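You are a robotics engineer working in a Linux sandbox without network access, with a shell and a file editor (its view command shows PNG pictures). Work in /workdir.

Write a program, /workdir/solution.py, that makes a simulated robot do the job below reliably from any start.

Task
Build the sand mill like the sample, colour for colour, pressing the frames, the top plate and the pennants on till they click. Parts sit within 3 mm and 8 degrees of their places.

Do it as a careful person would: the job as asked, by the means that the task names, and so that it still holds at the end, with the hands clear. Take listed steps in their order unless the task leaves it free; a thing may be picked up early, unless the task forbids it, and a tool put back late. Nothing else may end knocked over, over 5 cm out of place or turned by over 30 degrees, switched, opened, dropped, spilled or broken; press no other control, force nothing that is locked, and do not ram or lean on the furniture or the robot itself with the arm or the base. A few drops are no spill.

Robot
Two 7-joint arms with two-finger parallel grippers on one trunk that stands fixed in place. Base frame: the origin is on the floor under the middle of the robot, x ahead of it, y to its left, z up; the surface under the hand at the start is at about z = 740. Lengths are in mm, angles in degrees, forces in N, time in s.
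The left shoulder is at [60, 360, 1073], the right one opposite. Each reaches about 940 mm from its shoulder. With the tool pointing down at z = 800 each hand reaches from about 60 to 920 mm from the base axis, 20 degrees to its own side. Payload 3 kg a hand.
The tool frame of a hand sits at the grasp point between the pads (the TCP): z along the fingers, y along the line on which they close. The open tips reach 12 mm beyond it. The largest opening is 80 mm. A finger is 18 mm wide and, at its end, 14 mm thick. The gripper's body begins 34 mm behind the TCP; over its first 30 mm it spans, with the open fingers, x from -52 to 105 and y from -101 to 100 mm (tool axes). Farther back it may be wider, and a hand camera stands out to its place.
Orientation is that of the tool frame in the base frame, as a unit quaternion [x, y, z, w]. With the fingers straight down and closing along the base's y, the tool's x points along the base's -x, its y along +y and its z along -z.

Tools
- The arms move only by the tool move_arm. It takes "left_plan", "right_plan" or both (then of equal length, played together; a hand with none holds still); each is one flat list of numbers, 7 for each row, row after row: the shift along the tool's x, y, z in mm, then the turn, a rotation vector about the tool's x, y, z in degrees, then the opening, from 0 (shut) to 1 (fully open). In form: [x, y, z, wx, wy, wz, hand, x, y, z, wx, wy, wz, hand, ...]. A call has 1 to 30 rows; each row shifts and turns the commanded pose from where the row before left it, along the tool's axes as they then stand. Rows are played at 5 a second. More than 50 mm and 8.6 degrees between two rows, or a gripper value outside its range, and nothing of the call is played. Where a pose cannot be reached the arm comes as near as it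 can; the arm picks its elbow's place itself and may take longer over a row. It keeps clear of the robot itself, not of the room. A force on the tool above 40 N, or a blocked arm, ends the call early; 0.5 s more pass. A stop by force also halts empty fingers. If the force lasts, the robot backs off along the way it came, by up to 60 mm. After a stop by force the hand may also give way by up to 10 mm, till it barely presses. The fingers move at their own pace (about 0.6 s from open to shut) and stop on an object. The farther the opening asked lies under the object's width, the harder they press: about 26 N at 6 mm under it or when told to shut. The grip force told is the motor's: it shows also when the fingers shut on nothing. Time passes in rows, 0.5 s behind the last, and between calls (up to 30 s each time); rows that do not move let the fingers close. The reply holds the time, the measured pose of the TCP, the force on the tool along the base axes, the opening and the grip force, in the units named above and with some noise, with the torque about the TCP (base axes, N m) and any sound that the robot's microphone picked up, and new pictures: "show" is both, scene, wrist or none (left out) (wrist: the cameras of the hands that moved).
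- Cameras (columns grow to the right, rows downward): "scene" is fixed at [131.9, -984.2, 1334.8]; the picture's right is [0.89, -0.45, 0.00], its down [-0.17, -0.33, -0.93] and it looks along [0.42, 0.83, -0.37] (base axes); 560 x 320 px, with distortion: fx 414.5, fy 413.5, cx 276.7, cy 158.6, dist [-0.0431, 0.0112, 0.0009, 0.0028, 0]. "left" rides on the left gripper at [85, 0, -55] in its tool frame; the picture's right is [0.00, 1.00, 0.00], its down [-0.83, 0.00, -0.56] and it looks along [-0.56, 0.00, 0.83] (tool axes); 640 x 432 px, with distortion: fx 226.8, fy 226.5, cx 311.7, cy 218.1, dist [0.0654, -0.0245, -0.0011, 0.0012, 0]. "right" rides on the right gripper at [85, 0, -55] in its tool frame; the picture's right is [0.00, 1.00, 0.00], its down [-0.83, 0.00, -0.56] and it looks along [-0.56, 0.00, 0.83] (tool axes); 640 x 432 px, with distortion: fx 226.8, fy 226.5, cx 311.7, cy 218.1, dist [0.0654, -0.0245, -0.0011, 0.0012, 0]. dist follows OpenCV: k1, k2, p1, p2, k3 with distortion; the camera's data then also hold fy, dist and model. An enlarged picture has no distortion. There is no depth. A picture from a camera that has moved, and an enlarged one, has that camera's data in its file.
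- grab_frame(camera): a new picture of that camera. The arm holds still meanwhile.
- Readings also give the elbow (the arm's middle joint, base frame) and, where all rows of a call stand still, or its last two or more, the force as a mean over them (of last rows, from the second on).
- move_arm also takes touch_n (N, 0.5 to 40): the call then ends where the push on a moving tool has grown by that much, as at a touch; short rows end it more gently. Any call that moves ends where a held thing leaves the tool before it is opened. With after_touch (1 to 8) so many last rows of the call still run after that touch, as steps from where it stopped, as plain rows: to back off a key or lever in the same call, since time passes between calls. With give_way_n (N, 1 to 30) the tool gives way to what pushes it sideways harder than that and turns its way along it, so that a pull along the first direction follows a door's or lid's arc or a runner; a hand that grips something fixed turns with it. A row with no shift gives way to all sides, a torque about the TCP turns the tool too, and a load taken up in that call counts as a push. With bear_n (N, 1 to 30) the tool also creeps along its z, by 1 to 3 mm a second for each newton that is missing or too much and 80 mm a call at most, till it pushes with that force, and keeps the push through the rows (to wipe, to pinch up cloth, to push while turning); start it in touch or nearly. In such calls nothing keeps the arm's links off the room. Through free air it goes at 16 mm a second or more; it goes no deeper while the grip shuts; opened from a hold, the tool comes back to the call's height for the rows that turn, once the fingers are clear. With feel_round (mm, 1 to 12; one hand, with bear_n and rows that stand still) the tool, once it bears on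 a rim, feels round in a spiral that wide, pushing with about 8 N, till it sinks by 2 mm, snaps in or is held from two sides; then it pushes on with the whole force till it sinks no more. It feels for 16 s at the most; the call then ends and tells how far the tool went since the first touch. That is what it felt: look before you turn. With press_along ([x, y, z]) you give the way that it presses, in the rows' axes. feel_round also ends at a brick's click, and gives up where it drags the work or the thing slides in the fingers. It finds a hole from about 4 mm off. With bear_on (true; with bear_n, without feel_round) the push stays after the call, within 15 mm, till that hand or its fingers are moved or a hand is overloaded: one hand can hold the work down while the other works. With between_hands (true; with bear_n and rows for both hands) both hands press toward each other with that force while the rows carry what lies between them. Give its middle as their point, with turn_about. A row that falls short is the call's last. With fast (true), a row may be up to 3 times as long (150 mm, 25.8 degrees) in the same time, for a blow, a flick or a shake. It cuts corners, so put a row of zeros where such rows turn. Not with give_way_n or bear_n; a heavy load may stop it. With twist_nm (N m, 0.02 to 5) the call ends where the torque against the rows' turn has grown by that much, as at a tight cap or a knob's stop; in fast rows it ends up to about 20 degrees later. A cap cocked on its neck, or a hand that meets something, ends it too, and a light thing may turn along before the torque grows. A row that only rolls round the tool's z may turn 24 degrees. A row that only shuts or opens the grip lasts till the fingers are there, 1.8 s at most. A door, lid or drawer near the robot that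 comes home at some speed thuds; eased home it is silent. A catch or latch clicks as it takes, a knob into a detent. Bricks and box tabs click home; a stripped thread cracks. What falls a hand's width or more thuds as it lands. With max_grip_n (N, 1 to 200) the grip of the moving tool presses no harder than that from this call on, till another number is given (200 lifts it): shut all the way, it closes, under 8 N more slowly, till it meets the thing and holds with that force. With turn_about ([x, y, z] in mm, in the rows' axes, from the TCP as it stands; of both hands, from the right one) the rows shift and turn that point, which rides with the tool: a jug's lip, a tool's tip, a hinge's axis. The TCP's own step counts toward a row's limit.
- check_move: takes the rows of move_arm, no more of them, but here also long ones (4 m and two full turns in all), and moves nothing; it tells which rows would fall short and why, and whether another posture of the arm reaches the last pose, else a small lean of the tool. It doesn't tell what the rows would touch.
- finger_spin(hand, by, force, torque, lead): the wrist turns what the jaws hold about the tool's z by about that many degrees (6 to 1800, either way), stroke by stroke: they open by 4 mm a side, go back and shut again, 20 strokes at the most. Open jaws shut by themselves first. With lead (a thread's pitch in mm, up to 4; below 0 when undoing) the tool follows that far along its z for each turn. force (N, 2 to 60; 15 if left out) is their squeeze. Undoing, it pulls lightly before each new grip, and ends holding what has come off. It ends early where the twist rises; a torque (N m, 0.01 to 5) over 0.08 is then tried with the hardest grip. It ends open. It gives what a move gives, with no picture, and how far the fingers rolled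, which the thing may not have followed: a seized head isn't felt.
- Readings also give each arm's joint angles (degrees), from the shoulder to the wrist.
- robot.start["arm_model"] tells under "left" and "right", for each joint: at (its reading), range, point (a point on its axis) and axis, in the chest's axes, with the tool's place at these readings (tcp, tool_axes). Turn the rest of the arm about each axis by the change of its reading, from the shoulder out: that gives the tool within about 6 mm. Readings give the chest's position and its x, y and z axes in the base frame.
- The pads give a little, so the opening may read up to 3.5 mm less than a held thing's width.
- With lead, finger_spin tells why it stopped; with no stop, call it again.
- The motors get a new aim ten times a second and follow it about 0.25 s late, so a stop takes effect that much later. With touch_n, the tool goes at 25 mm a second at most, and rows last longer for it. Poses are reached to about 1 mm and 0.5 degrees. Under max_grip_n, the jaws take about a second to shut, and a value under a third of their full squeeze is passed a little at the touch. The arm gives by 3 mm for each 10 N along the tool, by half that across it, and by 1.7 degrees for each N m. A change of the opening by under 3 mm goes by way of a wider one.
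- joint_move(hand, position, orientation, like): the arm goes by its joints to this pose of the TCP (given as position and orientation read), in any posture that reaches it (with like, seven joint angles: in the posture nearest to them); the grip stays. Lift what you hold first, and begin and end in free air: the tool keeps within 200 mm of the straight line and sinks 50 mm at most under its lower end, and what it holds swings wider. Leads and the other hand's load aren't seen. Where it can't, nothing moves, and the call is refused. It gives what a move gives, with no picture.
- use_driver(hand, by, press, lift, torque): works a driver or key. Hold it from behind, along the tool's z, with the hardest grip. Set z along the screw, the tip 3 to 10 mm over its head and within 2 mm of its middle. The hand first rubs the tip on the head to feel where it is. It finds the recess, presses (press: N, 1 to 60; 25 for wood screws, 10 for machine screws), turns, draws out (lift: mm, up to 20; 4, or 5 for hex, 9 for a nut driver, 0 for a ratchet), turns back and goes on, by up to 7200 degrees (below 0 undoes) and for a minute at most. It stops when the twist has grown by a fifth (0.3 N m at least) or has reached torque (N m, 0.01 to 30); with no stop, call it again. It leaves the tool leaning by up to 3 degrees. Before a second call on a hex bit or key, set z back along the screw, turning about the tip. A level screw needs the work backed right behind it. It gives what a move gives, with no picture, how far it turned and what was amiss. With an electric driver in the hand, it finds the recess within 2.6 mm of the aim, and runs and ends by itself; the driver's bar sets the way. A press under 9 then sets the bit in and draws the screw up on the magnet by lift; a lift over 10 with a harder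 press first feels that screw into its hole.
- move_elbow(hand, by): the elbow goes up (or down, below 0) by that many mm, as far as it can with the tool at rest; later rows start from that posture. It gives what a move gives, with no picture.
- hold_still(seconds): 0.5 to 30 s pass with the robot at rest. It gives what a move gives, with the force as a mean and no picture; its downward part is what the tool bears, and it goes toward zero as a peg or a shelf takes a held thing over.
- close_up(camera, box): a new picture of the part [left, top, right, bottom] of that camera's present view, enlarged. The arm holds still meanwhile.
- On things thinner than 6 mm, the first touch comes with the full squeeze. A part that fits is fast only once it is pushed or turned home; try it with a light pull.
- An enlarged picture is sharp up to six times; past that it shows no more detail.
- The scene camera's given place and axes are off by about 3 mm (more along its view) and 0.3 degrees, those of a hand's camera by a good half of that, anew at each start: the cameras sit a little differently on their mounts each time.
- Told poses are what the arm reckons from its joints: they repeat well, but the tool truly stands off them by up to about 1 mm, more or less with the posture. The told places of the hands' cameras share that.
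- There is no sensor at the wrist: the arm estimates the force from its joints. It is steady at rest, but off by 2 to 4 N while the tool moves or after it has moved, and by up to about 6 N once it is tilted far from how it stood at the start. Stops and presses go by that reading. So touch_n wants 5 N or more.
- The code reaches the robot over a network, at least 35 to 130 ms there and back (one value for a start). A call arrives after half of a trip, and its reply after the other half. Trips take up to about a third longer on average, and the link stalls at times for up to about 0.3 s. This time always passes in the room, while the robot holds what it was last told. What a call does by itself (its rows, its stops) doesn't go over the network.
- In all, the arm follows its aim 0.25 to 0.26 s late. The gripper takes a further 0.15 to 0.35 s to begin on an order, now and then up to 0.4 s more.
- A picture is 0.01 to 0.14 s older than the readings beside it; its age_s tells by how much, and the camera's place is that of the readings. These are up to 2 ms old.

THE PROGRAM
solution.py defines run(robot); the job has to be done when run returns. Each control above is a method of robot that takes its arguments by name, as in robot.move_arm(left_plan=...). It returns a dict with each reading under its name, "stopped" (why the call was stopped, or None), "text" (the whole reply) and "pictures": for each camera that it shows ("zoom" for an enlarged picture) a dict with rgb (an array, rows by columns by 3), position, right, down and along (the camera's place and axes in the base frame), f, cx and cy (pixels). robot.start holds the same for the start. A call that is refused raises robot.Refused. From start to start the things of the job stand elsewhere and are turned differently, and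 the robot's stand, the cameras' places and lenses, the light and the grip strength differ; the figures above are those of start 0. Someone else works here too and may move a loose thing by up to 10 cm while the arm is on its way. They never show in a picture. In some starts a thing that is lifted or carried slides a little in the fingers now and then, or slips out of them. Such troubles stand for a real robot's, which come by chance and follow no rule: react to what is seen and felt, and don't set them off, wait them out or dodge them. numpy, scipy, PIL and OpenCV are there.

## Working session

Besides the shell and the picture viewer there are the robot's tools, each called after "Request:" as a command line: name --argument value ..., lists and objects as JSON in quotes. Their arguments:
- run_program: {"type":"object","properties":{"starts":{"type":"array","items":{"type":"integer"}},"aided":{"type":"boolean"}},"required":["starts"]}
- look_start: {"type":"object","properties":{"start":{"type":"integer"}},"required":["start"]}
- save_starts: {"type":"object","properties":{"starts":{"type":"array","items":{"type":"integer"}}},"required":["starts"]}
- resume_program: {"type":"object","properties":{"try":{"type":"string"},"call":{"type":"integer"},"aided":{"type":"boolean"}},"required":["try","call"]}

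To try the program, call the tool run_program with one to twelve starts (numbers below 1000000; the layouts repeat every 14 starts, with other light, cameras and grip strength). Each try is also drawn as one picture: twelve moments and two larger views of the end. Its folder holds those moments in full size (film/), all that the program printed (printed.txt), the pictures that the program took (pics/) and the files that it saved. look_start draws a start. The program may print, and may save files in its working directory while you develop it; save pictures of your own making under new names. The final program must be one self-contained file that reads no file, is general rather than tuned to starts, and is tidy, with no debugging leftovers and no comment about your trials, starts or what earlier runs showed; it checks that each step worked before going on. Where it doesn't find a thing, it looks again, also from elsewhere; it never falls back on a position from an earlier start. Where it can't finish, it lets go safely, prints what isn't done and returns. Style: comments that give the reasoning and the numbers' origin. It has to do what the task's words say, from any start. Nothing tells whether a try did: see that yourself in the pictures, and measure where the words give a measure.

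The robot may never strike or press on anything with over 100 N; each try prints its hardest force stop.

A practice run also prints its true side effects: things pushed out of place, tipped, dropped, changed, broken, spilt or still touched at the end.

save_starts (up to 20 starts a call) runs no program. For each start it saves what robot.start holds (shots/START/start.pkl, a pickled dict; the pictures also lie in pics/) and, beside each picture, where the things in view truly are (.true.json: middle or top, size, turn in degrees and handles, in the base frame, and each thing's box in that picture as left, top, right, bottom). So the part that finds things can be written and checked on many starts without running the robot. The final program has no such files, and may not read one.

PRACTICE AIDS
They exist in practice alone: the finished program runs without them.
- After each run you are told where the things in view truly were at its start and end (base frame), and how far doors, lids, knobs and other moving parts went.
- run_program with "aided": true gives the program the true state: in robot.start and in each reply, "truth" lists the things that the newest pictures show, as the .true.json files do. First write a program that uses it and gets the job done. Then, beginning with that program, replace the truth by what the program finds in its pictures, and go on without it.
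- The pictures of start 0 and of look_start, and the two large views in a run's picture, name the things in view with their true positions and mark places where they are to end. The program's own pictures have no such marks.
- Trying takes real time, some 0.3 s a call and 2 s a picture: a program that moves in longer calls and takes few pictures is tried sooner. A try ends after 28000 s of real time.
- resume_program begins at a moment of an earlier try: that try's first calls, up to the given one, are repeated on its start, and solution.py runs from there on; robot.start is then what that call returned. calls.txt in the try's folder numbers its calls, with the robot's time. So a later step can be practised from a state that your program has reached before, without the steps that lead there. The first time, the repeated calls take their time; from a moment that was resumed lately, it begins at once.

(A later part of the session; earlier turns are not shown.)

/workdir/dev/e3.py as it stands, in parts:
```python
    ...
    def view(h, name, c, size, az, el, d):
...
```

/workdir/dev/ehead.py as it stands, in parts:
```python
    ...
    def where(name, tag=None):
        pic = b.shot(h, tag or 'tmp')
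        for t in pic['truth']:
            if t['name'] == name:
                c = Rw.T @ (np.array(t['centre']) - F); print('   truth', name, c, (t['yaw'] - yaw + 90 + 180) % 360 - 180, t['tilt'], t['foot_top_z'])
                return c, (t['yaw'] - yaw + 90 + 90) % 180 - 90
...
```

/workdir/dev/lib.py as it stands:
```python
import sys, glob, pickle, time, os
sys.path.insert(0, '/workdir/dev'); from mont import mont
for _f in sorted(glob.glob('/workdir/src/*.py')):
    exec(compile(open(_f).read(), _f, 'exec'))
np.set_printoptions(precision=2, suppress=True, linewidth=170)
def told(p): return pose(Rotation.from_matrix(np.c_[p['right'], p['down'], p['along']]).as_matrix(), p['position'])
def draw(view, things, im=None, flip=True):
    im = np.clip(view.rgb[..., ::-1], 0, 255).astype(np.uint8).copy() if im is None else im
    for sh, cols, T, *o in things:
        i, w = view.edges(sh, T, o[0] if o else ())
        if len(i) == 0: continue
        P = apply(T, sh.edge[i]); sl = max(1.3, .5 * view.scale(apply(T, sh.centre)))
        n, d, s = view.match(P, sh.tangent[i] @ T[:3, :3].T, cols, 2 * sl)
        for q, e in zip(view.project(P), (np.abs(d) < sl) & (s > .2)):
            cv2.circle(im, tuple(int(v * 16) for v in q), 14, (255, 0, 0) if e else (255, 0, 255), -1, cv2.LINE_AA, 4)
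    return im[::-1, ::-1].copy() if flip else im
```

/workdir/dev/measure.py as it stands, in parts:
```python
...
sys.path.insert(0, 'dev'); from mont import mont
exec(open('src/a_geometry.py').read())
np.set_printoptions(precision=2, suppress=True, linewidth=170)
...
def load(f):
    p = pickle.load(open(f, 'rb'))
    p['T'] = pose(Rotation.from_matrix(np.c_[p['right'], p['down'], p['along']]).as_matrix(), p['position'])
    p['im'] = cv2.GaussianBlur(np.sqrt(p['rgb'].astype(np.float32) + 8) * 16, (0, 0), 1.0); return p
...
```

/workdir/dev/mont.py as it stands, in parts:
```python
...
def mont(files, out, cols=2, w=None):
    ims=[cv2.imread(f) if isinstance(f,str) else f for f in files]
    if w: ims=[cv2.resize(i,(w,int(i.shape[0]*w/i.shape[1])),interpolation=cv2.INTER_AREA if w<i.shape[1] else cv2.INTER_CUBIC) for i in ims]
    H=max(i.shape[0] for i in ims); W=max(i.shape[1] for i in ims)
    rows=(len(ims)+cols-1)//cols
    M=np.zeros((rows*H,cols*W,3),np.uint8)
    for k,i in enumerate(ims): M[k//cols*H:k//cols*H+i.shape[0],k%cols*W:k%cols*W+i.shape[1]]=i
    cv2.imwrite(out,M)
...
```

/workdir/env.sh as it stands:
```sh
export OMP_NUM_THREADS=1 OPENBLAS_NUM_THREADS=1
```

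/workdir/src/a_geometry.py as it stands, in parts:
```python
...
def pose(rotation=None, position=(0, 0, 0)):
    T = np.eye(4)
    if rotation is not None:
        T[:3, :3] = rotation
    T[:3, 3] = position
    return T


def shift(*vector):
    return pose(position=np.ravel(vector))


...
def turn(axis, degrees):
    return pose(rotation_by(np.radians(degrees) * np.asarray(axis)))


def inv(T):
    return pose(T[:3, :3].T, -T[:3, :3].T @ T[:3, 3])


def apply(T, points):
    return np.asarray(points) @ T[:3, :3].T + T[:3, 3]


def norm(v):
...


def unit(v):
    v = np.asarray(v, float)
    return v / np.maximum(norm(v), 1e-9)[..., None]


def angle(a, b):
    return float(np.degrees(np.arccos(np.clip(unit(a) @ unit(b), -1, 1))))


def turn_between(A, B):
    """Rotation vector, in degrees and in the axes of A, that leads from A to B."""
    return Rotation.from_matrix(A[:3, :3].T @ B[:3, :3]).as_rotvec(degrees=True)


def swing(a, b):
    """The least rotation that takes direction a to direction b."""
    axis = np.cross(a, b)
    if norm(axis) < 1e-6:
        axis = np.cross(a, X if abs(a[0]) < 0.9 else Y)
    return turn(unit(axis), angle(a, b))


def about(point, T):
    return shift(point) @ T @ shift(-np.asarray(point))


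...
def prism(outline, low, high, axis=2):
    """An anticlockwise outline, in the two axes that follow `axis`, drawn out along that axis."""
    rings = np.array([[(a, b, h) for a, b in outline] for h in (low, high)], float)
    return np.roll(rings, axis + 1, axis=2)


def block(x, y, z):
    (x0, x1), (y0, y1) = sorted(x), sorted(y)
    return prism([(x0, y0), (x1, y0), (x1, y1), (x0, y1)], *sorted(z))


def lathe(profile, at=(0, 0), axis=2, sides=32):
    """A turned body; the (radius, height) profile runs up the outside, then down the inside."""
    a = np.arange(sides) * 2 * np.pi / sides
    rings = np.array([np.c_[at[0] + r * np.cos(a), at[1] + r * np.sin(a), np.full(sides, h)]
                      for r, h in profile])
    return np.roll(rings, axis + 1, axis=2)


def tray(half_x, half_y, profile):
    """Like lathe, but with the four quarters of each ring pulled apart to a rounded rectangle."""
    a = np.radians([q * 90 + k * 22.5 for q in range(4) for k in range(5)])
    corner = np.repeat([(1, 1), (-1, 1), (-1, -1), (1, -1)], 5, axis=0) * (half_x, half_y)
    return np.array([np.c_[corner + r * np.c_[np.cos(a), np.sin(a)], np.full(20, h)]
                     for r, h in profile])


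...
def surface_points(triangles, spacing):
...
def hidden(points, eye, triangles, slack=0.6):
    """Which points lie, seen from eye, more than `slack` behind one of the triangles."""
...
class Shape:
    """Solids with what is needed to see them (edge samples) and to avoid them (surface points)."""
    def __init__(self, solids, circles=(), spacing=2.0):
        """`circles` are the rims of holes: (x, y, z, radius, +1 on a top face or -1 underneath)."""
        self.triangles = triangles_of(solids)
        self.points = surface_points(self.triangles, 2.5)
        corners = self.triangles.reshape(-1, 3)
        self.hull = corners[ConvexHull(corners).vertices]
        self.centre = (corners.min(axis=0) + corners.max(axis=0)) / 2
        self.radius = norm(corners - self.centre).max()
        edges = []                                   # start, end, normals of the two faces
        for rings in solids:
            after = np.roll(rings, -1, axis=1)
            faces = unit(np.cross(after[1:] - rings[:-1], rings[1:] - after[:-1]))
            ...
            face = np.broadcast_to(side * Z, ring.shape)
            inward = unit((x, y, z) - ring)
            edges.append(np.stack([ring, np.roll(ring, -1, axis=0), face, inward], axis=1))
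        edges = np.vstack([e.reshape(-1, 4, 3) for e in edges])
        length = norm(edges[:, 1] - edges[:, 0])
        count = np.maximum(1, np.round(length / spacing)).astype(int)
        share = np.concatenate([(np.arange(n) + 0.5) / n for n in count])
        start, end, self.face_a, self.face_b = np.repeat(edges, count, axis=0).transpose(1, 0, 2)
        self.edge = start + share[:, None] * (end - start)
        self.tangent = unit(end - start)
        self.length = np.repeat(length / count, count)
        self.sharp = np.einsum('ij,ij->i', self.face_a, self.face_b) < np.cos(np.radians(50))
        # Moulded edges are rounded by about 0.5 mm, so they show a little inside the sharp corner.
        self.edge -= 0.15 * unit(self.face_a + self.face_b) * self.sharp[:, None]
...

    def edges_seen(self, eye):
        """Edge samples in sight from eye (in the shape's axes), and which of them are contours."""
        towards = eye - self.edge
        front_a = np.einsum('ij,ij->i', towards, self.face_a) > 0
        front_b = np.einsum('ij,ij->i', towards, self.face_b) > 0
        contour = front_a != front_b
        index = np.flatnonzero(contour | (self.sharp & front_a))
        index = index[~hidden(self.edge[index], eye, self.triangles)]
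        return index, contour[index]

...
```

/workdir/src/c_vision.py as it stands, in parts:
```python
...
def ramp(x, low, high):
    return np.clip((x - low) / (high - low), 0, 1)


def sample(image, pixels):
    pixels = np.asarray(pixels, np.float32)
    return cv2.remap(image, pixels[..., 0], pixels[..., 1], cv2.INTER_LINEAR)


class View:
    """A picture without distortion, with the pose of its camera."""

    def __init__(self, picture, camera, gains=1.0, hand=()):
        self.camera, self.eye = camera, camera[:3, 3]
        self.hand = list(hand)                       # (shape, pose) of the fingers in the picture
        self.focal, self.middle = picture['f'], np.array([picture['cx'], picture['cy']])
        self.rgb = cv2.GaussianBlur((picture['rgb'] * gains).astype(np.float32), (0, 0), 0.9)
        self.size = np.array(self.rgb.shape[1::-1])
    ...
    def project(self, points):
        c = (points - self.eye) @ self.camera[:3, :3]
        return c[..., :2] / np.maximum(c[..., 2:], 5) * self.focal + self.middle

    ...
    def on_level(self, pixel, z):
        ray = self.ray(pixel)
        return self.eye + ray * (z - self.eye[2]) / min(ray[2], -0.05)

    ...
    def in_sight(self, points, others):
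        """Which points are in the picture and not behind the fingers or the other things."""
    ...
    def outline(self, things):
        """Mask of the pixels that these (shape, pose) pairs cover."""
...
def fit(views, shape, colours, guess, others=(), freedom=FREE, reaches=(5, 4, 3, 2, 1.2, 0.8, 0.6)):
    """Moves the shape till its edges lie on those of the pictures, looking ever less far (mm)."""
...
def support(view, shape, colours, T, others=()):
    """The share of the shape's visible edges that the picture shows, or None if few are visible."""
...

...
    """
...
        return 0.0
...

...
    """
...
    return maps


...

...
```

View /workdir/pics/m1.png

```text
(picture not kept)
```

```bash
cd /workdir && cat > src/b_parts.py <<'E'


# ----------------------------------------------------------------------------------------------
# The toy.  Its sizes were taken from close pictures of the parts.  A part's origin is the middle
# of its underside (a wheel's: its middle), with x along the foot and z up as it sits on the mill.
# ----------------------------------------------------------------------------------------------

SIDES = (-1, 1)
TOWER_X, RING_X = -20, 44                            # on the foot
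FOOT_TOP, FRAME_HEIGHT = 24, 52
PEGS = [(29 * a, 15 * b) for a in SIDES for b in SIDES]


def peg(x, y, z, height=6):
    return lathe([(3, z), (3, z + height - 2), (1.9, z + height)], (x, y), sides=10)


def foot_solids():
    solids = [tray(64.2, 34.1, [(1.8, 0), (1.8, 3.8), (1.2, 4.4)]),
              lathe([(17.7, 4.4), (17.7, 10.4), (14.6, 10.4), (14.6, 4.4)], (RING_X, 0))]
    for a in SIDES:
        solids += [block((TOWER_X + 23 * a, TOWER_X + 35 * a), (-24, 24), (4.4, FOOT_TOP)),
                   block((TOWER_X - 20, TOWER_X + 20), (26.5 * a, 29.4 * a), (4.4, 7.5))]
    return solids + [peg(TOWER_X + x, y, FOOT_TOP) for x, y in PEGS]


def frame_solids():
    half = [(24, 0), (24, FRAME_HEIGHT), (8, FRAME_HEIGHT), (4.2, 45.5), (4.2, 25.4)]
    wall = half + [(-y, z) for y, z in half[::-1]]
    return ([prism(wall, x, x + 12, axis=0) for x in (-35, 23)]
            + [block((-23, 23), (20 * a, 24 * a), (0, 6)) for a in SIDES]
            + [peg(x, y, FRAME_HEIGHT) for x, y in PEGS])


def wheel_solids():
    paddle = block((-18, 18), (-0.9, 0.9), (-17.2, 17.2))
    return ([lathe([(3.5, -38), (3.5, 38)], axis=0, sides=12)]
            + [lathe([(18, x), (18, x + 2)], axis=0) for x in (-20, 18)]
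            + [apply(turn(X, 60 * k), paddle) for k in range(3)])


class Kind:
    """What is the same for all parts of one make."""

    def __init__(self, name, shape, pinches, entry, likes=(), axis=None, clicks=False):
        self.name, self.shape, self.clicks = name, shape, clicks
        self.pinches = pinches       # (middle of the pads, closing direction, width, dislike)
        self.entry = entry           # how far above its seat it first meets the mill
        self.axis = axis             # it may be turned at will about this axis
        self.likes = [pose()] + list(likes)          # other turns that leave it the same


HALF_TURN = [turn(Z, 180)]
FOOT = Kind('foot', Shape(foot_solids()), [], 0)
FRAME = Kind(
    'frame', Shape(frame_solids()),
    [((0, y, z), X, 70, abs(y) / 14) for y in (-14, 0, 14) for z in (14, 28, 36, 44)]
    + [((29 * a, 0, z), Y, 48, 2) for a in SIDES for z in (14, 28, 36, 44)]
    + [((29 * a, y, z), X, 12, 3) for a in SIDES for y in (-14, 0, 14) for z in (16, 36, 44)],
    entry=6, likes=HALF_TURN, clicks=True)
# Pads that meet only the paddles' tips squeeze a wheel out, so they also take one disc's rim.
WHEEL = Kind(
    'wheel', Shape(wheel_solids()),
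    [((12.5 * a, 0, 0), Y, 36, 0) for a in SIDES] + [((19 * a, 0, 0), Y, 36, 1) for a in SIDES]
    + [((0, 0, 13), X, 40, 1)],
    entry=26, likes=HALF_TURN, axis=X)
PLATE = Kind(
    'top plate',
    Shape([block((-54, 54), (-24, 24), (0, 10))] + [peg(44 * a, 0, 10, 8) for a in SIDES],
          [(x, y, z, r, side) for z, side in ((0, -1), (10, 1))
           for x, y, r in [(0, 0, 9.1)] + [(x, y, 3.3) for x, y in PEGS]]),
    [((x, 0, 9.5), Y, 48, abs(x) / 15) for x in (-40, -20, 0, 20, 40)],
    entry=6, likes=HALF_TURN, clicks=True)
PAN = Kind(
    'pan',
    Shape([tray(18, 21, [(2.5, 0), (4, 1.5), (4, 15.4), (3.4, 16), (2.6, 16), (2, 15.4), (2, 3.2)])]),
    [((0, 0, 14), Y, 50, 0), ((0, 0, 11), Y, 50, 0), ((0, 0, 11), X, 44, 0)],
    entry=20, likes=HALF_TURN)
PAIL = Kind(
    'pail', Shape([lathe([(12, 0), (13.6, 1.6), (16, 28), (14.4, 28), (12.6, 2.5)])]),
    [((0, 0, 20), Y, 31, 0), ((0, 0, 14), Y, 30, 1)], entry=6, axis=Z)
HOPPER = Kind(
    'hopper',
    Shape([lathe([(8, 0), (8, 9), (13, 9), (13, 12.4), (27, 30), (27, 40), (24.8, 40), (24.8, 31),
                  (6, 12)])]),
    [((0, 0, 34), Y, 54, 0)], entry=9, axis=Z)
SIEVE = Kind(
    'sieve',
    Shape([lathe([(22, 0), (22, 6.7), (27, 6.7), (27, 17), (24.8, 17), (24.8, 9), (20.5, 9),
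                  (20.5, 2)])]),
    [((0, 0, 16.5), Y, 54, 0), ((0, 0, 12), Y, 54, 0)], entry=7, axis=Z)
PENNANT = Kind(
    'pennant',
    Shape([lathe([(8, 0), (8, 15)], sides=20), lathe([(2, 15), (2, 60.5)], sides=12),
           prism([(43, 2), (59.5, 2), (51.5, 22)], -0.5, 0.5, axis=1)]),
    [((0, 0, 26), Y, 4, 0)], entry=8, clicks=True)

PLATE_Z = FOOT_TOP + 3 * FRAME_HEIGHT

# The work frame has its origin under the middle of the foot, x towards the pail's ring and y
# towards the wall.  The work board and its fixtures are laid out round the foot like this.
BOARD = np.array([(-280, -125), (280, 130)])
TABLE = np.array([(-301, -168), (900, 181)])
NEXT_BOARD_X = 300
TABLE_Z, WALL_Y = -12, 186
SAMPLE_AT = (194, 78, 0)
CORNER_BLOCKS = Shape([block((x0 * a, 74 * a), (y0 * b, 44 * b), (0, 11))
                       for a in SIDES for b in SIDES for x0, y0 in ((52, 37.5), (67.5, 22))])
RAILS = Shape([block((-22, 22), (11 * a, 15 * a), (0, 3.5)) for a in SIDES])
FIXTURES = ([(CORNER_BLOCKS, shift(at)) for at in ((0, 0, 0), SAMPLE_AT)]
            + [(RAILS, shift(x, y, 0)) for x, y in ((-129, 2), (-229, 2), (-206, -81))]
            + [(Shape([peg(0, 0, 0, 8)]), shift(x, -95, 0)) for x in (164, 227)]
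            + [(Shape([lathe([(15, 0), (15, 10), (9, 10), (9, 0.1)], sides=16)]), shift(231, -25, 0))])


def floor_z(points, margin=0.0):
    """Height of the board or the table under each point; the boards count `margin` larger."""
    x, y = points[..., 0], points[..., 1]
    along = ((x > BOARD[0, 0] - margin) & (x < BOARD[1, 0] + margin)) | (x > NEXT_BOARD_X - margin)
    return np.where(along & (y > BOARD[0, 1] - margin) & (y < BOARD[1, 1] + margin), 0.0, TABLE_Z)
E
cat >> src/c_vision.py <<'E'


def likeness(view, shape, colours, T, others=()):
    """How well the thing in this pose explains the picture, from 0 to 1.

    Its edges and its colour must be there, and there should be no other strong edges within its
    outline, nor more of its colour right outside.
    """
    edges_shown = support(view, shape, colours, T, others)
    if not edges_shown:
        return 0.0
    centre = apply(T, shape.centre)
    scale = view.scale(centre)
    rim = np.ones((2 * int(max(2, scale)) + 1,) * 2, np.uint8)
    nearby = [(s, P) for s, P in view.hand + list(others) if
              norm(np.cross(unit(centre - view.eye), apply(P, s.centre) - view.eye)) < s.radius + shape.radius]
    clear = cv2.dilate(view.outline(nearby), rim) == 0
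    mask = view.outline([(shape, T)])
    within = (cv2.erode(mask, rim[:3, :3]) > 0) & clear
    around = (cv2.dilate(mask, rim, iterations=3) > cv2.dilate(mask, rim)) & clear
    if within.sum() < 30:
        return 0.8 * edges_shown
    tint = view.tint(colours)
    spill = view.tint(colours[-1:])[around].mean() if colours != ('white',) and around.any() else 0
    drawn = np.zeros_like(mask)
    index = shape.edges_seen(apply(inv(T), view.eye))[0]
    half = shape.tangent[index] * shape.length[index, None] / 2
    lines = view.project(apply(T, np.stack([shape.edge[index] - half, shape.edge[index] + half], 1)))
    cv2.polylines(drawn, np.round(lines).astype(np.int32), False, 1, len(rim) + 1)
    strong = view.strength(np.hypot(*(norm(s[within]) for s in view.slopes))) ** 4
    stray = strong[drawn[within] == 0].sum() / (strong.sum() + 0.03 * within.sum())
    return float(edges_shown * ramp(tint[within].mean(), 0.2, 0.85) * (1 - min(1, 2 * spill))
                 * (1 - 0.7 * stray))


def direction_maps(view, colours, low, cell, cells):
    """Coarse maps of where the picture has an edge in each of eight directions, then of the colour.

    The maps begin at the pixel `low` and have `cells` cells a side, each `cell` pixels wide.
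    """
    fine = min(3, int(np.ceil(cell)))
    steps = (np.arange(cells * fine) - (fine - 1) / 2) * cell / fine
    grid = low + np.stack(np.meshgrid(steps, steps), axis=-1)
    dx, dy = (sample(s, grid) for s in view.slopes)
    tint = sample(view.tint(colours), grid)
    xx, yy, xy = (dx * dx).sum(2), (dy * dy).sum(2), (dx * dy).sum(2)
    spread = np.ones((2 * fine + 1,) * 2, np.uint8)
    strength = view.strength(np.sqrt(xx + yy) - view.grain) * cv2.dilate(tint, spread)
    direction = np.arctan2(2 * xy, xx - yy) / 2
    maps = [cv2.dilate(strength * np.cos(direction - k * np.pi / 8) ** 8, spread) for k in range(8)]
    maps = np.array([cv2.GaussianBlur(cv2.resize(m, (cells, cells), interpolation=cv2.INTER_AREA),
                                      (0, 0), 0.7) for m in maps + [tint]])
    maps[:8] -= 0.5 * maps[:8].mean(axis=0)          # clutter has edges in every direction
    return maps


def sweep(view, shape, colours, near, rotations, reach):
    """Slides the shape, in each rotation, up to `reach` mm round a point; the best poses first."""
    scale = view.scale(near)
    cell = scale * max(1.2, shape.radius / 26)
    window = 2 * int(reach * scale / cell) + 1
    cells = window + int(3.2 * shape.radius * scale / cell)
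    low = view.project(near) - cell * (cells // 2)
    windows = np.lib.stride_tricks.sliding_window_view(
        direction_maps(view, colours, low, cell, cells), (window, window), axis=(1, 2))

    def corner(pixels):
        column, row = np.clip(np.round((pixels - low) / cell) - window // 2, 0, cells - window).T
        return row.astype(int), column.astype(int)

    found = []
    for rotation in rotations:
        T = pose(rotation, near - rotation @ shape.centre)
        index, weight = shape.sketch(apply(inv(T), view.eye))
        points = apply(T, shape.edge[index])
        pixels = view.project(points)
        along = view.project(points + shape.tangent[index] @ rotation.T) - pixels
        direction = np.round(np.arctan2(along[:, 0], -along[:, 1]) * 8 / np.pi).astype(int) % 8
        weight = weight * np.minimum(1, norm(along) / scale)
        score = np.tensordot(weight, windows[(direction, *corner(pixels))], 1) / weight.sum() ** 0.75
        body = view.project(apply(T, shape.points[::len(shape.points) // 30]))
        score *= windows[(8, *corner(body))].mean(axis=0)
        best = np.unravel_index(score.argmax(), score.shape)
        found.append((score[best], T, (np.array(best[::-1]) - window // 2) * cell))
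    found.sort(key=lambda entry: -entry[0])
    return [(score, about(view.eye, swing(unit(near - view.eye), view.ray(view.project(near) + moved))) @ T)
            for score, T, moved in found[:60]]
E
cat >> src/a_geometry.py <<'E'

    def sketch(self, eye):
        """Some 80 weighted edge samples as seen from about this eye; kept, to make searches quick."""
        key = tuple(np.round(7 * unit(eye - self.centre)))
        if key not in self.sketches:
            index, contour = self.edges_seen(self.centre + 280 * unit(key))
            total = np.cumsum(self.length[index] * np.where(contour, 1, 0.5))
            picks = np.searchsorted(total, (np.arange(80) + 0.5) / 80 * total[-1])
            self.sketches[key] = index[picks], total[-1] / 80
        return self.sketches[key]
E
python3 - <<'E'
s=open('src/a_geometry.py').read()
s=s.replace("* self.sharp[:, None]\n","* self.sharp[:, None]\n        self.sketches = {}\n")
s=s.replace("    return np.linalg.norm(v, axis=-1)","    v = np.asarray(v)\n    return np.sqrt(np.einsum('...i,...i', v, v))")
open('src/a_geometry.py','w').write(s)
E
cat > src/d_find.py <<'E'


# ----------------------------------------------------------------------------------------------
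# Finding the parts
# ----------------------------------------------------------------------------------------------

STANDING = (20, 20, 0.5, 0.1, 0.1, 30)               # freedom of a thing that stands flat
SURE, LIKELY = 0.62, 0.48                            # likeness of true and of doubtful finds


def attitudes(kind, tilts):
    """Rotations, some 15 degrees apart, of a part whose z axis is tilted by these angles."""
    if kind is WHEEL:                                # it rolls, so there the axle's slope counts
        return [(turn(Z, yaw) @ turn(Y, tilt) @ turn(X, roll))[:3, :3] for tilt in tilts if tilt <= 90
                for yaw in range(0, 360 if tilt else 180, 12) for roll in (0, 20, 40)]
    spins = [0] if kind.axis is not None else range(0, 360 // len(kind.likes),
                                                     24 if kind is PENNANT else 10)
    rotations = []
    for tilt in tilts:
        for way in np.linspace(0, 360, max(1, round(30 * np.sin(np.radians(tilt)))), endpoint=False):
            lean = turn(turn(Z, way)[:3, 0], tilt)
            rotations += [(lean @ turn(Z, spin))[:3, :3] for spin in spins]
    return rotations


def difference(kind, A, B):
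    """Distance and angle between two poses of a part, leaving out turns that do not show."""
    distance = norm(apply(A, kind.shape.centre) - apply(B, kind.shape.centre))
    if kind.axis is not None:
        return distance, min(angle(A[:3, :3] @ kind.axis, (B @ L)[:3, :3] @ kind.axis) for L in kind.likes)
    return distance, min(norm(turn_between(A, B @ L)) for L in kind.likes)


def gap_below(kind, T):
    """How far the part is above the board or the table (below zero: sunk into them)."""
    points = apply(T, kind.shape.points)
    return float((points[:, 2] - floor_z(points, -2)).min())


def lean_of(kind, T):
    return abs(90 - angle(T[:3, 0], Z)) if kind is WHEEL else angle(T[:3, 2], Z)


def levelled(kind, T):
    """The part turned upright about its middle; a wheel, till its axle is level."""
    axis, level = (T[:3, 0], unit(T[:3, 0] * (1, 1, 0))) if kind is WHEEL else (T[:3, 2], Z)
    return about(apply(T, kind.shape.centre), swing(axis, level)) @ T


def landed(kind, T, eye):
    """The part slid along the line of sight till it rests on the floor."""
    ray = unit(apply(T, kind.shape.centre) - eye)
    low, high = -90, 90
    for _ in range(10):
        middle = (low + high) / 2
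        low, high = (middle, high) if gap_below(kind, shift(middle * ray) @ T) > 0 else (low, middle)
    return shift(low * ray) @ T


def settle(views, kind, colours, guess, others):
    """Fits a loose part.  One picture tells little of distance and tilt, so the floor helps."""
    shape = kind.shape
    T = fit(views, shape, colours, landed(kind, guess, views[0].eye), others, (20, 20, 2, 15, 15, 30))
    score = likeness(views[0], shape, colours, T, others)
    if lean_of(kind, T) < 12:
        flat = landed(kind, levelled(kind, T), views[0].eye)
        flat = fit(views, shape, colours, flat, others, STANDING, (3, 2, 1.2, 0.8, 0.6))
        flat_score = likeness(views[0], shape, colours, flat, others) + 0.04
        if flat_score > score:
            score, T = flat_score, flat
    return score - 0.02 * max(0, abs(gap_below(kind, T)) - 5), T


def recognise(view, kind, colours, near, others, tilts, reach=25):
    """The best pose of such a part near this point, and its likeness."""
    best, tried = (0.0, None), []
    for group in tilts:
        found = sweep(view, kind.shape, colours, near, attitudes(kind, group), reach)
        count = 0
        for score, T in found:
            if count == 2 + 2 * len(group) or score < 0.7 * found[0][0] or score < 0.5:
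                break
            if all(d > 8 or a > 20 for d, a in (difference(kind, T, U) for U in tried)):
                tried.append(T)
                count += 1
                best = max(best, settle([view], kind, colours, T, others), key=lambda b: b[0])
        if best[0] > 0.85:
            break
    return best


def spots(view, kind, colours, others):
    """Points where the picture shows much of the part's colour that no known thing accounts for."""
    height = kind.shape.centre[2] if kind is not WHEEL else 18
    scale = view.scale(view.on_level(view.size / 2, 0))
    cue = view.tint(colours[:1]).copy()
    if colours[0] == 'white':                        # white plastic is only a little brighter than the board
        grey = view.rgb.min(axis=2)
        width = 2 * int(30 * scale) + 1
        usual = cv2.morphologyEx(np.where(cue > 0.5, grey, np.median(grey)), cv2.MORPH_OPEN,
                                 np.ones((width, width), np.uint8))
        cue *= ramp(grey / (usual + 1), 1.1, 1.3)
    for colour in colours[1:]:
        cue += 2 * view.tint((colour,))
    rim = np.ones((2 * int(2.5 * scale) + 1,) * 2, np.uint8)
    cue[cv2.dilate(view.outline(view.hand + list(others)), rim) > 0] = 0
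    cue = cv2.GaussianBlur(cv2.resize(cue, None, fx=0.25, fy=0.25, interpolation=cv2.INTER_AREA),
                           (0, 0), 0.1 * kind.shape.radius * scale)
    rows, columns = np.nonzero((cue == cv2.dilate(cue, np.ones((7, 7)))) & (cue > 0.06))
    order = np.argsort(-cue[rows, columns])
    return [view.on_level(4.0 * np.array([columns[k], rows[k]]) + 1.5, height) for k in order]
E
cat > dev/tfind.py <<'E'
exec(open('dev/lib.py').read())
NAMES = [('blue frame', FRAME), ('green frame', FRAME), ('red frame', FRAME), ('pink mill wheel', WHEEL), ('orange mill wheel', WHEEL), ('yellow hopper', HOPPER), ('yellow mill wheel', WHEEL), ('green sieve', SIEVE), ('purple pail', PAIL), ('white top plate', PLATE), ('white catch pan', PAN), ('red pennant', PENNANT)]
SAMPLE = [(Shape([block((-66, 66), (-36, 36), (0, 10)), block((-56, 16), (-25, 25), (0, 190)), block((28, 60), (-16, 16), (0, 33))]), shift(SAMPLE_AT))]
ims = []
for s in sys.argv[1:]:
    d = f'runs/006_start{s}/'; st = pickle.load(open(d + 'start.pkl', 'rb')); t = [t for t in st['truth'] if t['name'] == 'sample mill'][0]
    F = shift(t['centre'][0], t['centre'][1], 752) @ turn(Z, t['yaw']) @ shift(-190, -78, 0)
    V = {}
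    for x in (-190, 0, 190):
        p = pickle.load(open(d + f'tile_{x}_{x}.pkl', 'rb')); V[x] = View(p, inv(F) @ told(p))
    others = FIXTURES + SAMPLE + [(FOOT.shape, pose())]; dr = {x: [] for x in V}; line = []
    for name, kind in NAMES:
        for t in st['truth']:
            if t['name'] != name: continue
            c = apply(inv(F), t['centre']); x = min(V, key=lambda x: abs(x - c[0])); v = V[x]
            cols = ('white', 'red') if kind is PENNANT else (name.split()[0],)
            t0 = time.time(); S = spots(v, kind, cols, others)
            if not S: line.append(f'{name} NOSPOT'); continue
            k = int(np.argmin([norm(v.project(p) - v.project(c)) for p in S])); off = norm(v.project(S[k]) - v.project(c)) / v.scale(c)
            sc, T = recognise(v, kind, cols, S[k], others, [(0,), (15, 30)] + ([(45, 60, 75, 90, 105)] if t['tilt'] > 45 and kind is not WHEEL else []))
            if T is None: line.append(f'{name} NONE k{k} off{off:.0f}'); continue
            e = apply(T, kind.shape.centre) - c
            line.append(f"{name.split()[0][0]}{kind.name[:4]} k{k}/{off:.0f} s{sc:.2f} e{norm(e):.0f} t{lean_of(kind, T):.0f}/{t['tilt'] if kind is not WHEEL else ''} {time.time() - t0:.1f}s")
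            dr[x].append((kind.shape, cols, T, list(others))); others = others + [(kind.shape, T)]
    print(s, ' | '.join(line))
    ims += [draw(V[x], dr[x]) for x in V]
mont(ims, 'pics/m1.png', 3, 560)
E
. ./env.sh; time python dev/tfind.py 14 22 26
```

```text
14 bfram k0/14 s0.83 e4 t0/0 0.7s | gfram k0/17 s0.73 e4 t23/22 0.3s | rfram k0/8 s0.75 e4 t0/0 0.3s | pwhee k0/7 s0.53 e3 t0/ 0.5s | owhee k0/3 s0.61 e4 t0/ 0.4s | yhopp k0/19 s0.55 e2 t0/0 0.4s | ywhee k0/6 s0.56 e12 t7/ 0.3s | gsiev k0/2 s0.58 e1 t0/0 0.4s | ppail k0/9 s0.55 e3 t30/29 0.2s | wtop  k0/16 s0.91 e3 t0/0 0.2s | wpan k2/5 s0.62 e3 t19/19 0.6s | rpenn k8/38 s0.40 e53 t4/0 0.7s | rpenn k6/30 s0.77 e1 t0/0 0.6s
22 bfram k0/7 s0.77 e3 t0/0 0.5s | gfram k1/18 s0.80 e3 t0/0 0.4s | rfram k0/19 s0.80 e3 t0/0 0.4s | pwhee k0/5 s0.54 e3 t0/ 0.4s | owhee k0/5 s0.65 e4 t0/ 0.3s | yhopp k0/10 s0.65 e2 t0/0 0.3s | ywhee k0/6 s0.52 e5 t0/ 0.3s | gsiev k0/3 s0.62 e3 t0/0 0.4s | ppail k0/4 s0.56 e2 t91/86 0.6s | wtop  k0/16 s0.90 e3 t0/0 0.2s | wpan k0/7 s0.65 e3 t32/32 0.5s | rpenn k18/11 s0.76 e2 t0/0 0.6s | rpenn k5/39 s0.77 e1 t0/0 0.6s
26 bfram k0/8 s0.83 e1 t0/0 0.6s | gfram k0/15 s0.80 e1 t0/0 0.5s | rfram k0/10 s0.71 e0 t16/17 0.5s | pwhee k0/3 s0.61 e8 t0/ 0.3s | owhee k0/5 s0.47 e2 t0/ 0.3s | yhopp k0/20 s0.60 e3 t0/0 0.3s | ywhee k0/3 s0.44 e2 t0/ 0.3s | gsiev k0/4 s0.64 e2 t0/0 0.4s | ppail k0/14 s0.35 e6 t11/0 0.2s | wtop  k0/35 s0.23 e42 t0/0 0.8s | wpan k4/4 s0.77 e1 t0/0 0.6s | rpenn k4/12 s0.66 e36 t38/0 0.6s | rpenn k5/39 s0.43 e34 t23/71 2.1s
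real	0m20.803s
user	0m20.155s
sys	0m0.256s
```

View /workdir/pics/m1.png

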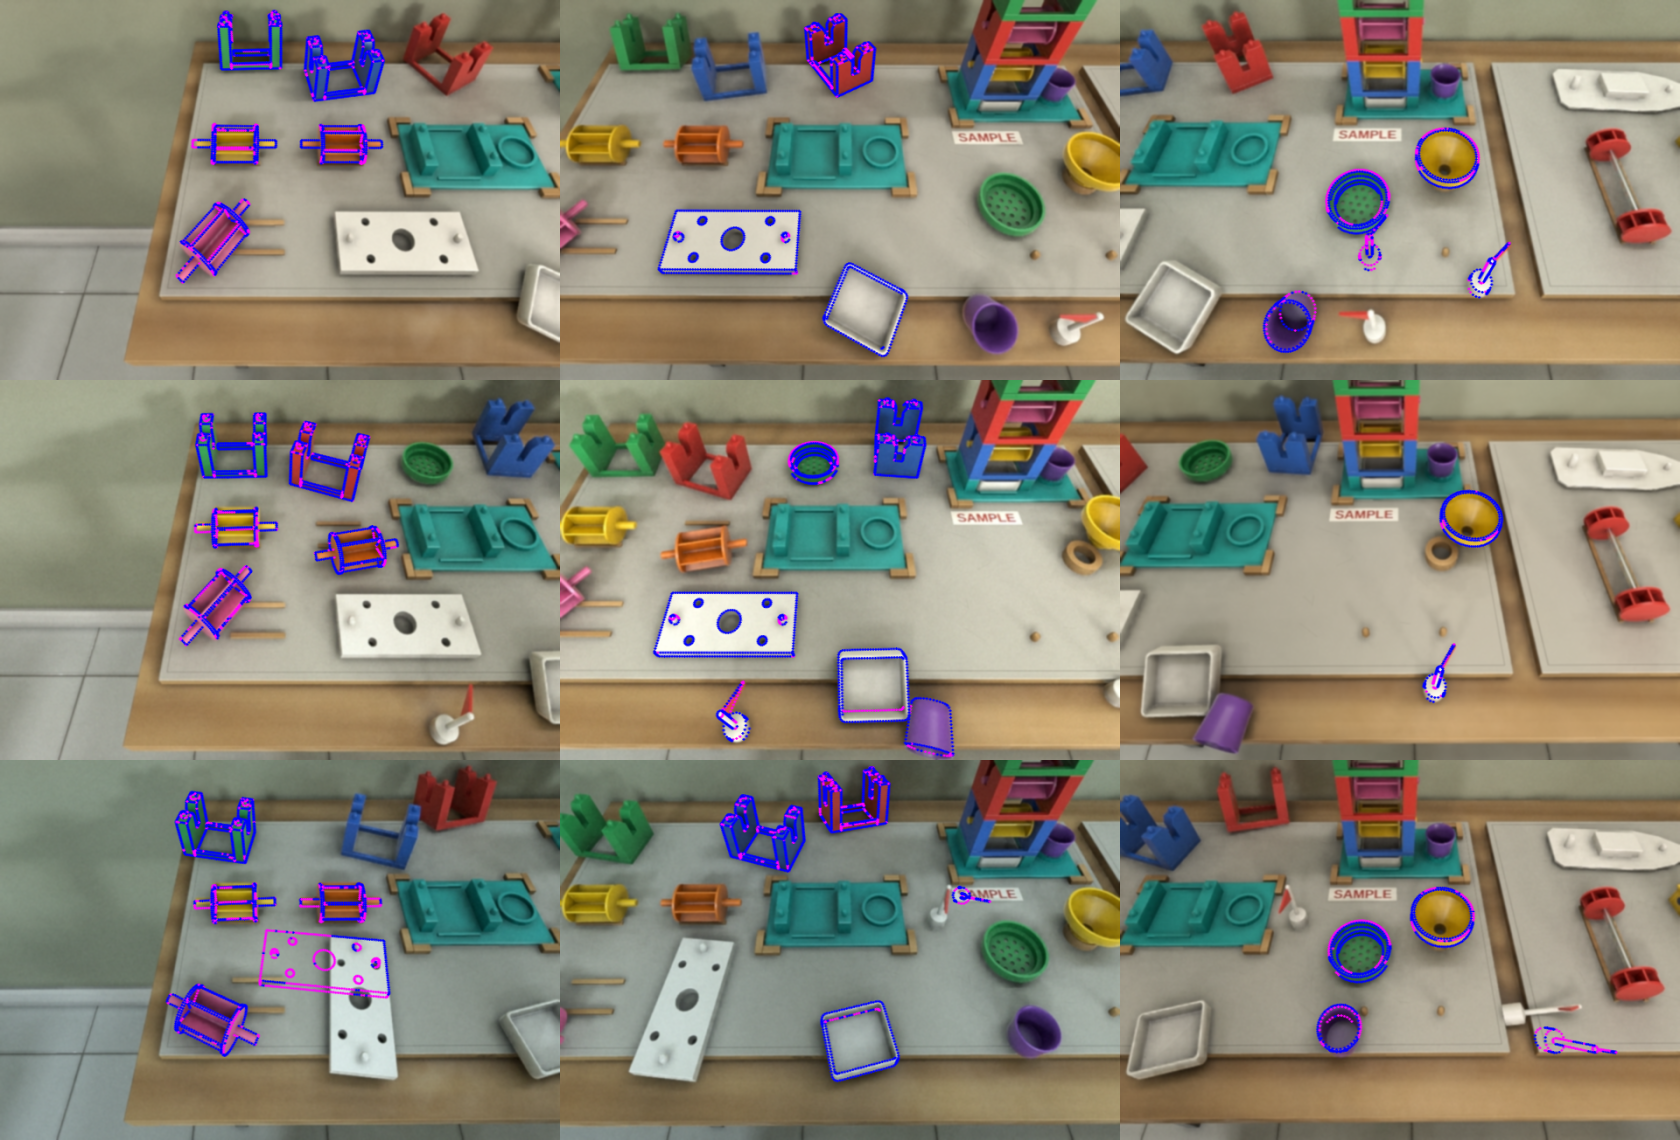

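```bash
cd /workdir && . ./env.sh && python - <<'E'
s=open('src/c_vision.py').read()
old=s[s.index("def likeness("):s.index("def direction_maps(")]
s=s.replace(old,""); open('src/c_vision.py','w').write(s)
new='''def likeness(view, kind, colours, T, others=()):
    """How well a part in this pose explains the picture, from 0 to 1.

    Its edges and its colours must be there, and there should be no other strong edges within its
    outline, nor more of its colour right outside.
    """
    shape = kind.shape
    score = support(view, shape, colours, T, others)
    if not score:
        return 0.0
    points = apply(T, shape.points)
    seen = view.in_sight(points, others)
    for k, colour in enumerate(colours):
        pixels = view.project(points[seen & (kind.paint == k)])
        if len(pixels):
            tint = cv2.dilate(view.tint((colour,)), np.ones((3, 3), np.uint8))
            score *= ramp(sample(tint, pixels[None]).mean(), 0.1, 0.75)

    centre = apply(T, shape.centre)
    rim = np.ones((2 * int(max(2, view.scale(centre))) + 1,) * 2, np.uint8)
    offsets = [(thing, apply(thing[1], thing[0].centre) - view.eye) for thing in list(others)]
    nearby = [(thing, offset) for thing, offset in offsets
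              if norm(np.cross(unit(centre - view.eye), offset)) < thing[0].radius + shape.radius]
    in_front = [thing for thing, offset in nearby if norm(offset) < norm(centre - view.eye)]
    mask = view.outline([(shape, T)])
    within = mask > cv2.dilate(view.outline(view.hand + in_front), rim)
    known = mask | view.outline(view.hand + [thing for thing, _ in nearby])
    around = cv2.dilate(mask, rim, iterations=3) > cv2.dilate(known, rim)
    if 'white' not in colours and around.any():
        score *= 1 - min(1, 2 * view.tint(colours)[around].mean())
    drawn = np.zeros_like(mask)
    index = shape.edges_seen(apply(inv(T), view.eye))[0]
    half = shape.tangent[index] * shape.length[index, None] / 2
    lines = view.project(apply(T, np.stack([shape.edge[index] - half, shape.edge[index] + half], 1)))
    cv2.polylines(drawn, np.round(lines).astype(np.int32), False, 1, len(rim) + 1)
    strong = view.strength(np.hypot(*(norm(s[within]) for s in view.slopes))) ** 4
    stray = strong[drawn[within] == 0].sum() / (strong.sum() + 0.03 * within.sum() + 1)
    return float(score * (1 - 0.7 * stray))


'''
s=open('src/d_find.py').read()
s=s.replace("def settle(",new+"def settle(").replace("likeness(views[0], shape,","likeness(views[0], kind,")
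old=s[s.index("def spots("):]
s=s.replace(old,'''def spots(view, colour, others):
    """Points where the picture shows a colour that no known thing accounts for; the plainest first."""
    scale = view.scale(view.on_level(view.size / 2, 0))
    cue = view.tint((colour,)).copy()
    if colour == 'white':                            # white plastic is only a little brighter than the board
        grey = view.rgb.min(axis=2)
        board = view.outline([(BOARDS, pose())]) > 0
        plain = np.float32(board & (cue > 0.5))
        for _ in range(3):
            usual = smooth(grey * plain, 30 * scale) / (smooth(plain, 30 * scale) + 1e-6)
            plain *= np.abs(grey - usual) < 0.12 * usual
        cue[board] *= ramp(grey / (usual + 1), 1.08, 1.2)[board]
        cue *= view.outline([(TABLE_TOP, pose())])
    rim = np.ones((2 * int(2.5 * scale) + 1,) * 2, np.uint8)
    cue[cv2.dilate(view.outline(view.hand + list(others)), rim) > 0] = 0
    cue = smooth(cue, 13 * scale)[::4, ::4]
    rows, columns = np.nonzero((cue == cv2.dilate(cue, np.ones((7, 7)))) & (cue > 0.01))
    order = np.argsort(-cue[rows, columns])
    points = [view.on_level(4.0 * np.array([columns[k], rows[k]]), 15) for k in order]
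    return [p for p in points if (p[:2] > TABLE[0] - 20).all() and (p[:2] < TABLE[1] + 40).all()]
''')
open('src/d_find.py','w').write(s)
s=open('src/c_vision.py').read()
s=s.replace("class View:",'''def smooth(image, sigma):
    small = cv2.resize(image, None, fx=0.25, fy=0.25, interpolation=cv2.INTER_AREA)
    return cv2.resize(cv2.GaussianBlur(small, (0, 0), sigma / 4), image.shape[1::-1])


class View:''')
open('src/c_vision.py','w').write(s)
s=open('src/b_parts.py').read()
s=s.replace("# other turns that leave it the same\n","# other turns that leave it the same\n        self.paint = np.zeros(len(shape.points))     # which of a part's colours each point has\n")
s=s.replace("entry=8, clicks=True)\n","entry=8, clicks=True)\nPENNANT.paint[(PENNANT.shape.points[:, 0] > 2.1) & (PENNANT.shape.points[:, 2] > 40)] = 1   # the flag\n")
s=s.replace("CORNER_BLOCKS = ","""TABLE_TOP = Shape([block(*TABLE.T, (TABLE_Z - 1, TABLE_Z))], spacing=50)
BOARDS = Shape([block(x, BOARD[:, 1], (TABLE_Z, 0)) for x in (BOARD[:, 0], (NEXT_BOARD_X, TABLE[1, 0]))],
               spacing=50)
CORNER_BLOCKS = """).replace("(900, 181)","(480, 181)")
s=s.replace("            + [(Shape([peg","            + [(Shape([block((123, 193), (12, 30), (0, 0.2))]), pose())]        # the sample's label\n            + [(Shape([peg")
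open('src/b_parts.py','w').write(s)
s=open('src/a_geometry.py').read()
s=s.replace("surface_points(self.triangles, 2.5)","surface_points(self.triangles, 1.25 * spacing)")
open('src/a_geometry.py','w').write(s)
E
cat > dev/tzoom.py <<'E'
exec(open('dev/tfind.py').read().split("ims = []")[0])
ims = []; tab = {}
for s in sys.argv[1:]:
    d = f'runs/006_start{s}/'; st = pickle.load(open(d + 'start.pkl', 'rb')); t = [t for t in st['truth'] if t['name'] == 'sample mill'][0]
    F = shift(t['centre'][0], t['centre'][1], 752) @ turn(Z, t['yaw']) @ shift(-190, -78, 0)
    others = FIXTURES + SAMPLE + [(FOOT.shape, pose())]
    for f in sorted(glob.glob(d + 'part_*.pkl')):
        t = st['truth'][int(f.split('_')[-1][:-4])]; kind = dict(NAMES).get(t['name'])
        if kind is None: continue
        p = pickle.load(open(f, 'rb')); v = View(p, inv(F) @ told(p)); c = apply(inv(F), t['centre'])
        cols = ('white', 'red') if kind is PENNANT else (t['name'].split()[0],)
        t0 = time.time(); sc, T = recognise(v, kind, cols, c + (4, -3, 3), others, [(0,), (15, 30)], 12); t1 = time.time()
        s2, T2 = recognise(v, kind, cols, c + (4, -3, 3), others, [(45, 60, 75, 90, 105), (120, 135, 150, 165, 180)], 12); t2 = time.time()
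        if t['tilt'] > 45 and kind is not WHEEL: sc, T, s2, T2 = s2, T2, sc, T
        if T is not None and T2 is not None and difference(kind, T, T2)[1] < 10: s2 = 0
        e = norm(apply(T, kind.shape.centre) - c) if T is not None else 99; dt = abs(lean_of(kind, T) - (t['tilt'] if kind is not WHEEL else 0)) if T is not None else 99
        tab.setdefault(kind.name, []).append(f'{sc*100:.0f}/{s2*100:.0f}' + (f'[{s} e{e:.0f} t{dt:.0f}]' if e > 6 or dt > 4 else ''))
        tab[kind.name + '_t'] = [f'{t1-t0:.1f} {t2-t1:.1f}']
        if (e > 6 or dt > 4 or sc < .6 or s2 > sc - .1) and T is not None: ims.append(draw(v, [(kind.shape, cols, T, others)]))
for k, l in tab.items(): print(k, *l)
if ims: mont(ims[:16], 'pics/m1.png', 4, 400)
E
time python dev/tzoom.py 14 15 17 19 21 22 24 25 26
```

```text
Traceback (most recent call last):
  File "/workdir/dev/tzoom.py", line 13, in <module>
    s2, T2 = recognise(v, kind, cols, c + (4, -3, 3), others, [(45, 60, 75, 90, 105), (120, 135, 150, 165, 180)], 12); t2 = time.time()
             ~~~~~~~~~^^^^^^^^^^^^^^^^^^^^^^^^^^^^^^^^^^^^^^^^^^^^^^^^^^^^^^^^^^^^^^^^^^^^^^^^^^^^^^^^^^^^^^^^^^^^^^^
  File "/workdir/src/d_find.py", line 118, in recognise
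    found = sweep(view, kind.shape, colours, near, attitudes(kind, group), reach)
  File "/workdir/src/c_vision.py", line 214, in sweep
    index, weight = shape.sketch(apply(inv(T), view.eye))
                    ~~~~~~~~~~~~^^^^^^^^^^^^^^^^^^^^^^^^^
  File "/workdir/src/a_geometry.py", line 224, in sketch
    picks = np.searchsorted(total, (np.arange(80) + 0.5) / 80 * total[-1])
                                                                ~~~~~^^^^
IndexError: index -1 is out of bounds for axis 0 with size 0

real	0m22.346s
user	0m21.254s
sys	0m0.189s
```

```bash
cd /workdir && . ./env.sh && python - <<'E'
exec(open('dev/lib.py').read())
for k in (PAN,PAIL,HOPPER,SIEVE,PLATE,PENNANT):
    print(k.name,len(k.shape.triangles),len(k.shape.points),[len(k.shape.edges_seen(k.shape.centre+280*unit(d))[0]) for d in ((0,0,1),(0,0,-1),(1,0,7),(1,0,-7),(1,0,0),(1,0,1),(1,0,-1))])
E
```

```text
pan 276 1486 [94, 94, 160, 108, 76, 168, 110]
pail 316 874 [96, 0, 106, 44, 72, 140, 72]
hopper 572 1914 [160, 160, 194, 158, 114, 246, 170]
sieve 508 1494 [224, 160, 262, 176, 128, 314, 210]
top plate 124 2324 [296, 252, 300, 252, 74, 334, 286]
pennant 128 387 [102, 37, 116, 57, 137, 128, 108]
```

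```bash
cd /workdir && . ./env.sh && python - <<'E'
s=open('src/a_geometry.py').read()
s=s.replace("self.edge = start + share","self.corner = start + share").replace("self.edge -= 0.15","self.edge = self.corner - 0.15").replace("hidden(self.edge[index]","hidden(self.corner[index]")
open('src/a_geometry.py','w').write(s)
E
time python dev/tzoom.py 14 15 17 19 21 22 24 25 26
```

```text
top plate 85/71 80/50 85/72 87/78 86/50 88/40 81/72 91/79 88/77 82/53 87/55 81/50 88/85 86/0 74/69
top plate_t 0.6 2.0
wheel 64/18 56/20 65/16[14 e6 t0] 66/17 67/24 42/14[15 e6 t19] 57/12 59/16[17 e7 t1] 64/15[17 e7 t0] 63/14 60/22 62/20 73/36 41/27[21 e7 t0] 68/30 64/17[22 e8 t1] 70/26 68/27[22 e7 t0] 54/29[24 e6 t4] 38/25[24 e8 t16] 67/17[24 e6 t0] 41/15 63/37[25 e7 t0] 58/14 55/25 63/24[26 e7 t0] 39/15
wheel_t 0.4 0.4
frame 83/34 76/46 76/19 80/26 76/23[15 e6 t0] 79/40 82/30 80/52 22/34[17 e6 t20] 36/25[19 e3 t13] 84/55 82/55 85/26 81/28 84/20 83/52 79/50 80/22 87/28 25/23[24 e7 t12] 77/37 81/14 78/34 68/39 77/24 80/38 82/34 17/32[26 e18 t7]
frame_t 0.6 1.9
pan 68/55[14 e3 t5] 67/53 62/53 66/55 66/57 67/55 67/54 63/54 63/55
pan_t 0.6 1.9
pail 59/0 68/38 60/33 66/50 32/25 42/31 59/41 61/20 56/45 65/53[25 e6 t0] 61/47
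pail_t 0.2 0.5
pennant 84/48 75/32 74/39 45/29 82/54 78/52 81/26 80/23 61/34 72/20 78/62 77/37 81/26 74/22 76/51 71/57 79/48 78/29 71/45 75/48 63/47[26 e3 t4]
pennant_t 0.5 1.5
hopper 68/34 73/41 72/34 74/33 75/37 71/31 77/38 75/32 76/38
hopper_t 0.5 0.9
sieve 79/39 76/35 79/44 79/33 79/35 79/38 82/39 79/35 79/39 80/35
sieve_t 0.5 1.2
real	3m59.487s
user	3m57.063s
sys	0m0.450s
```

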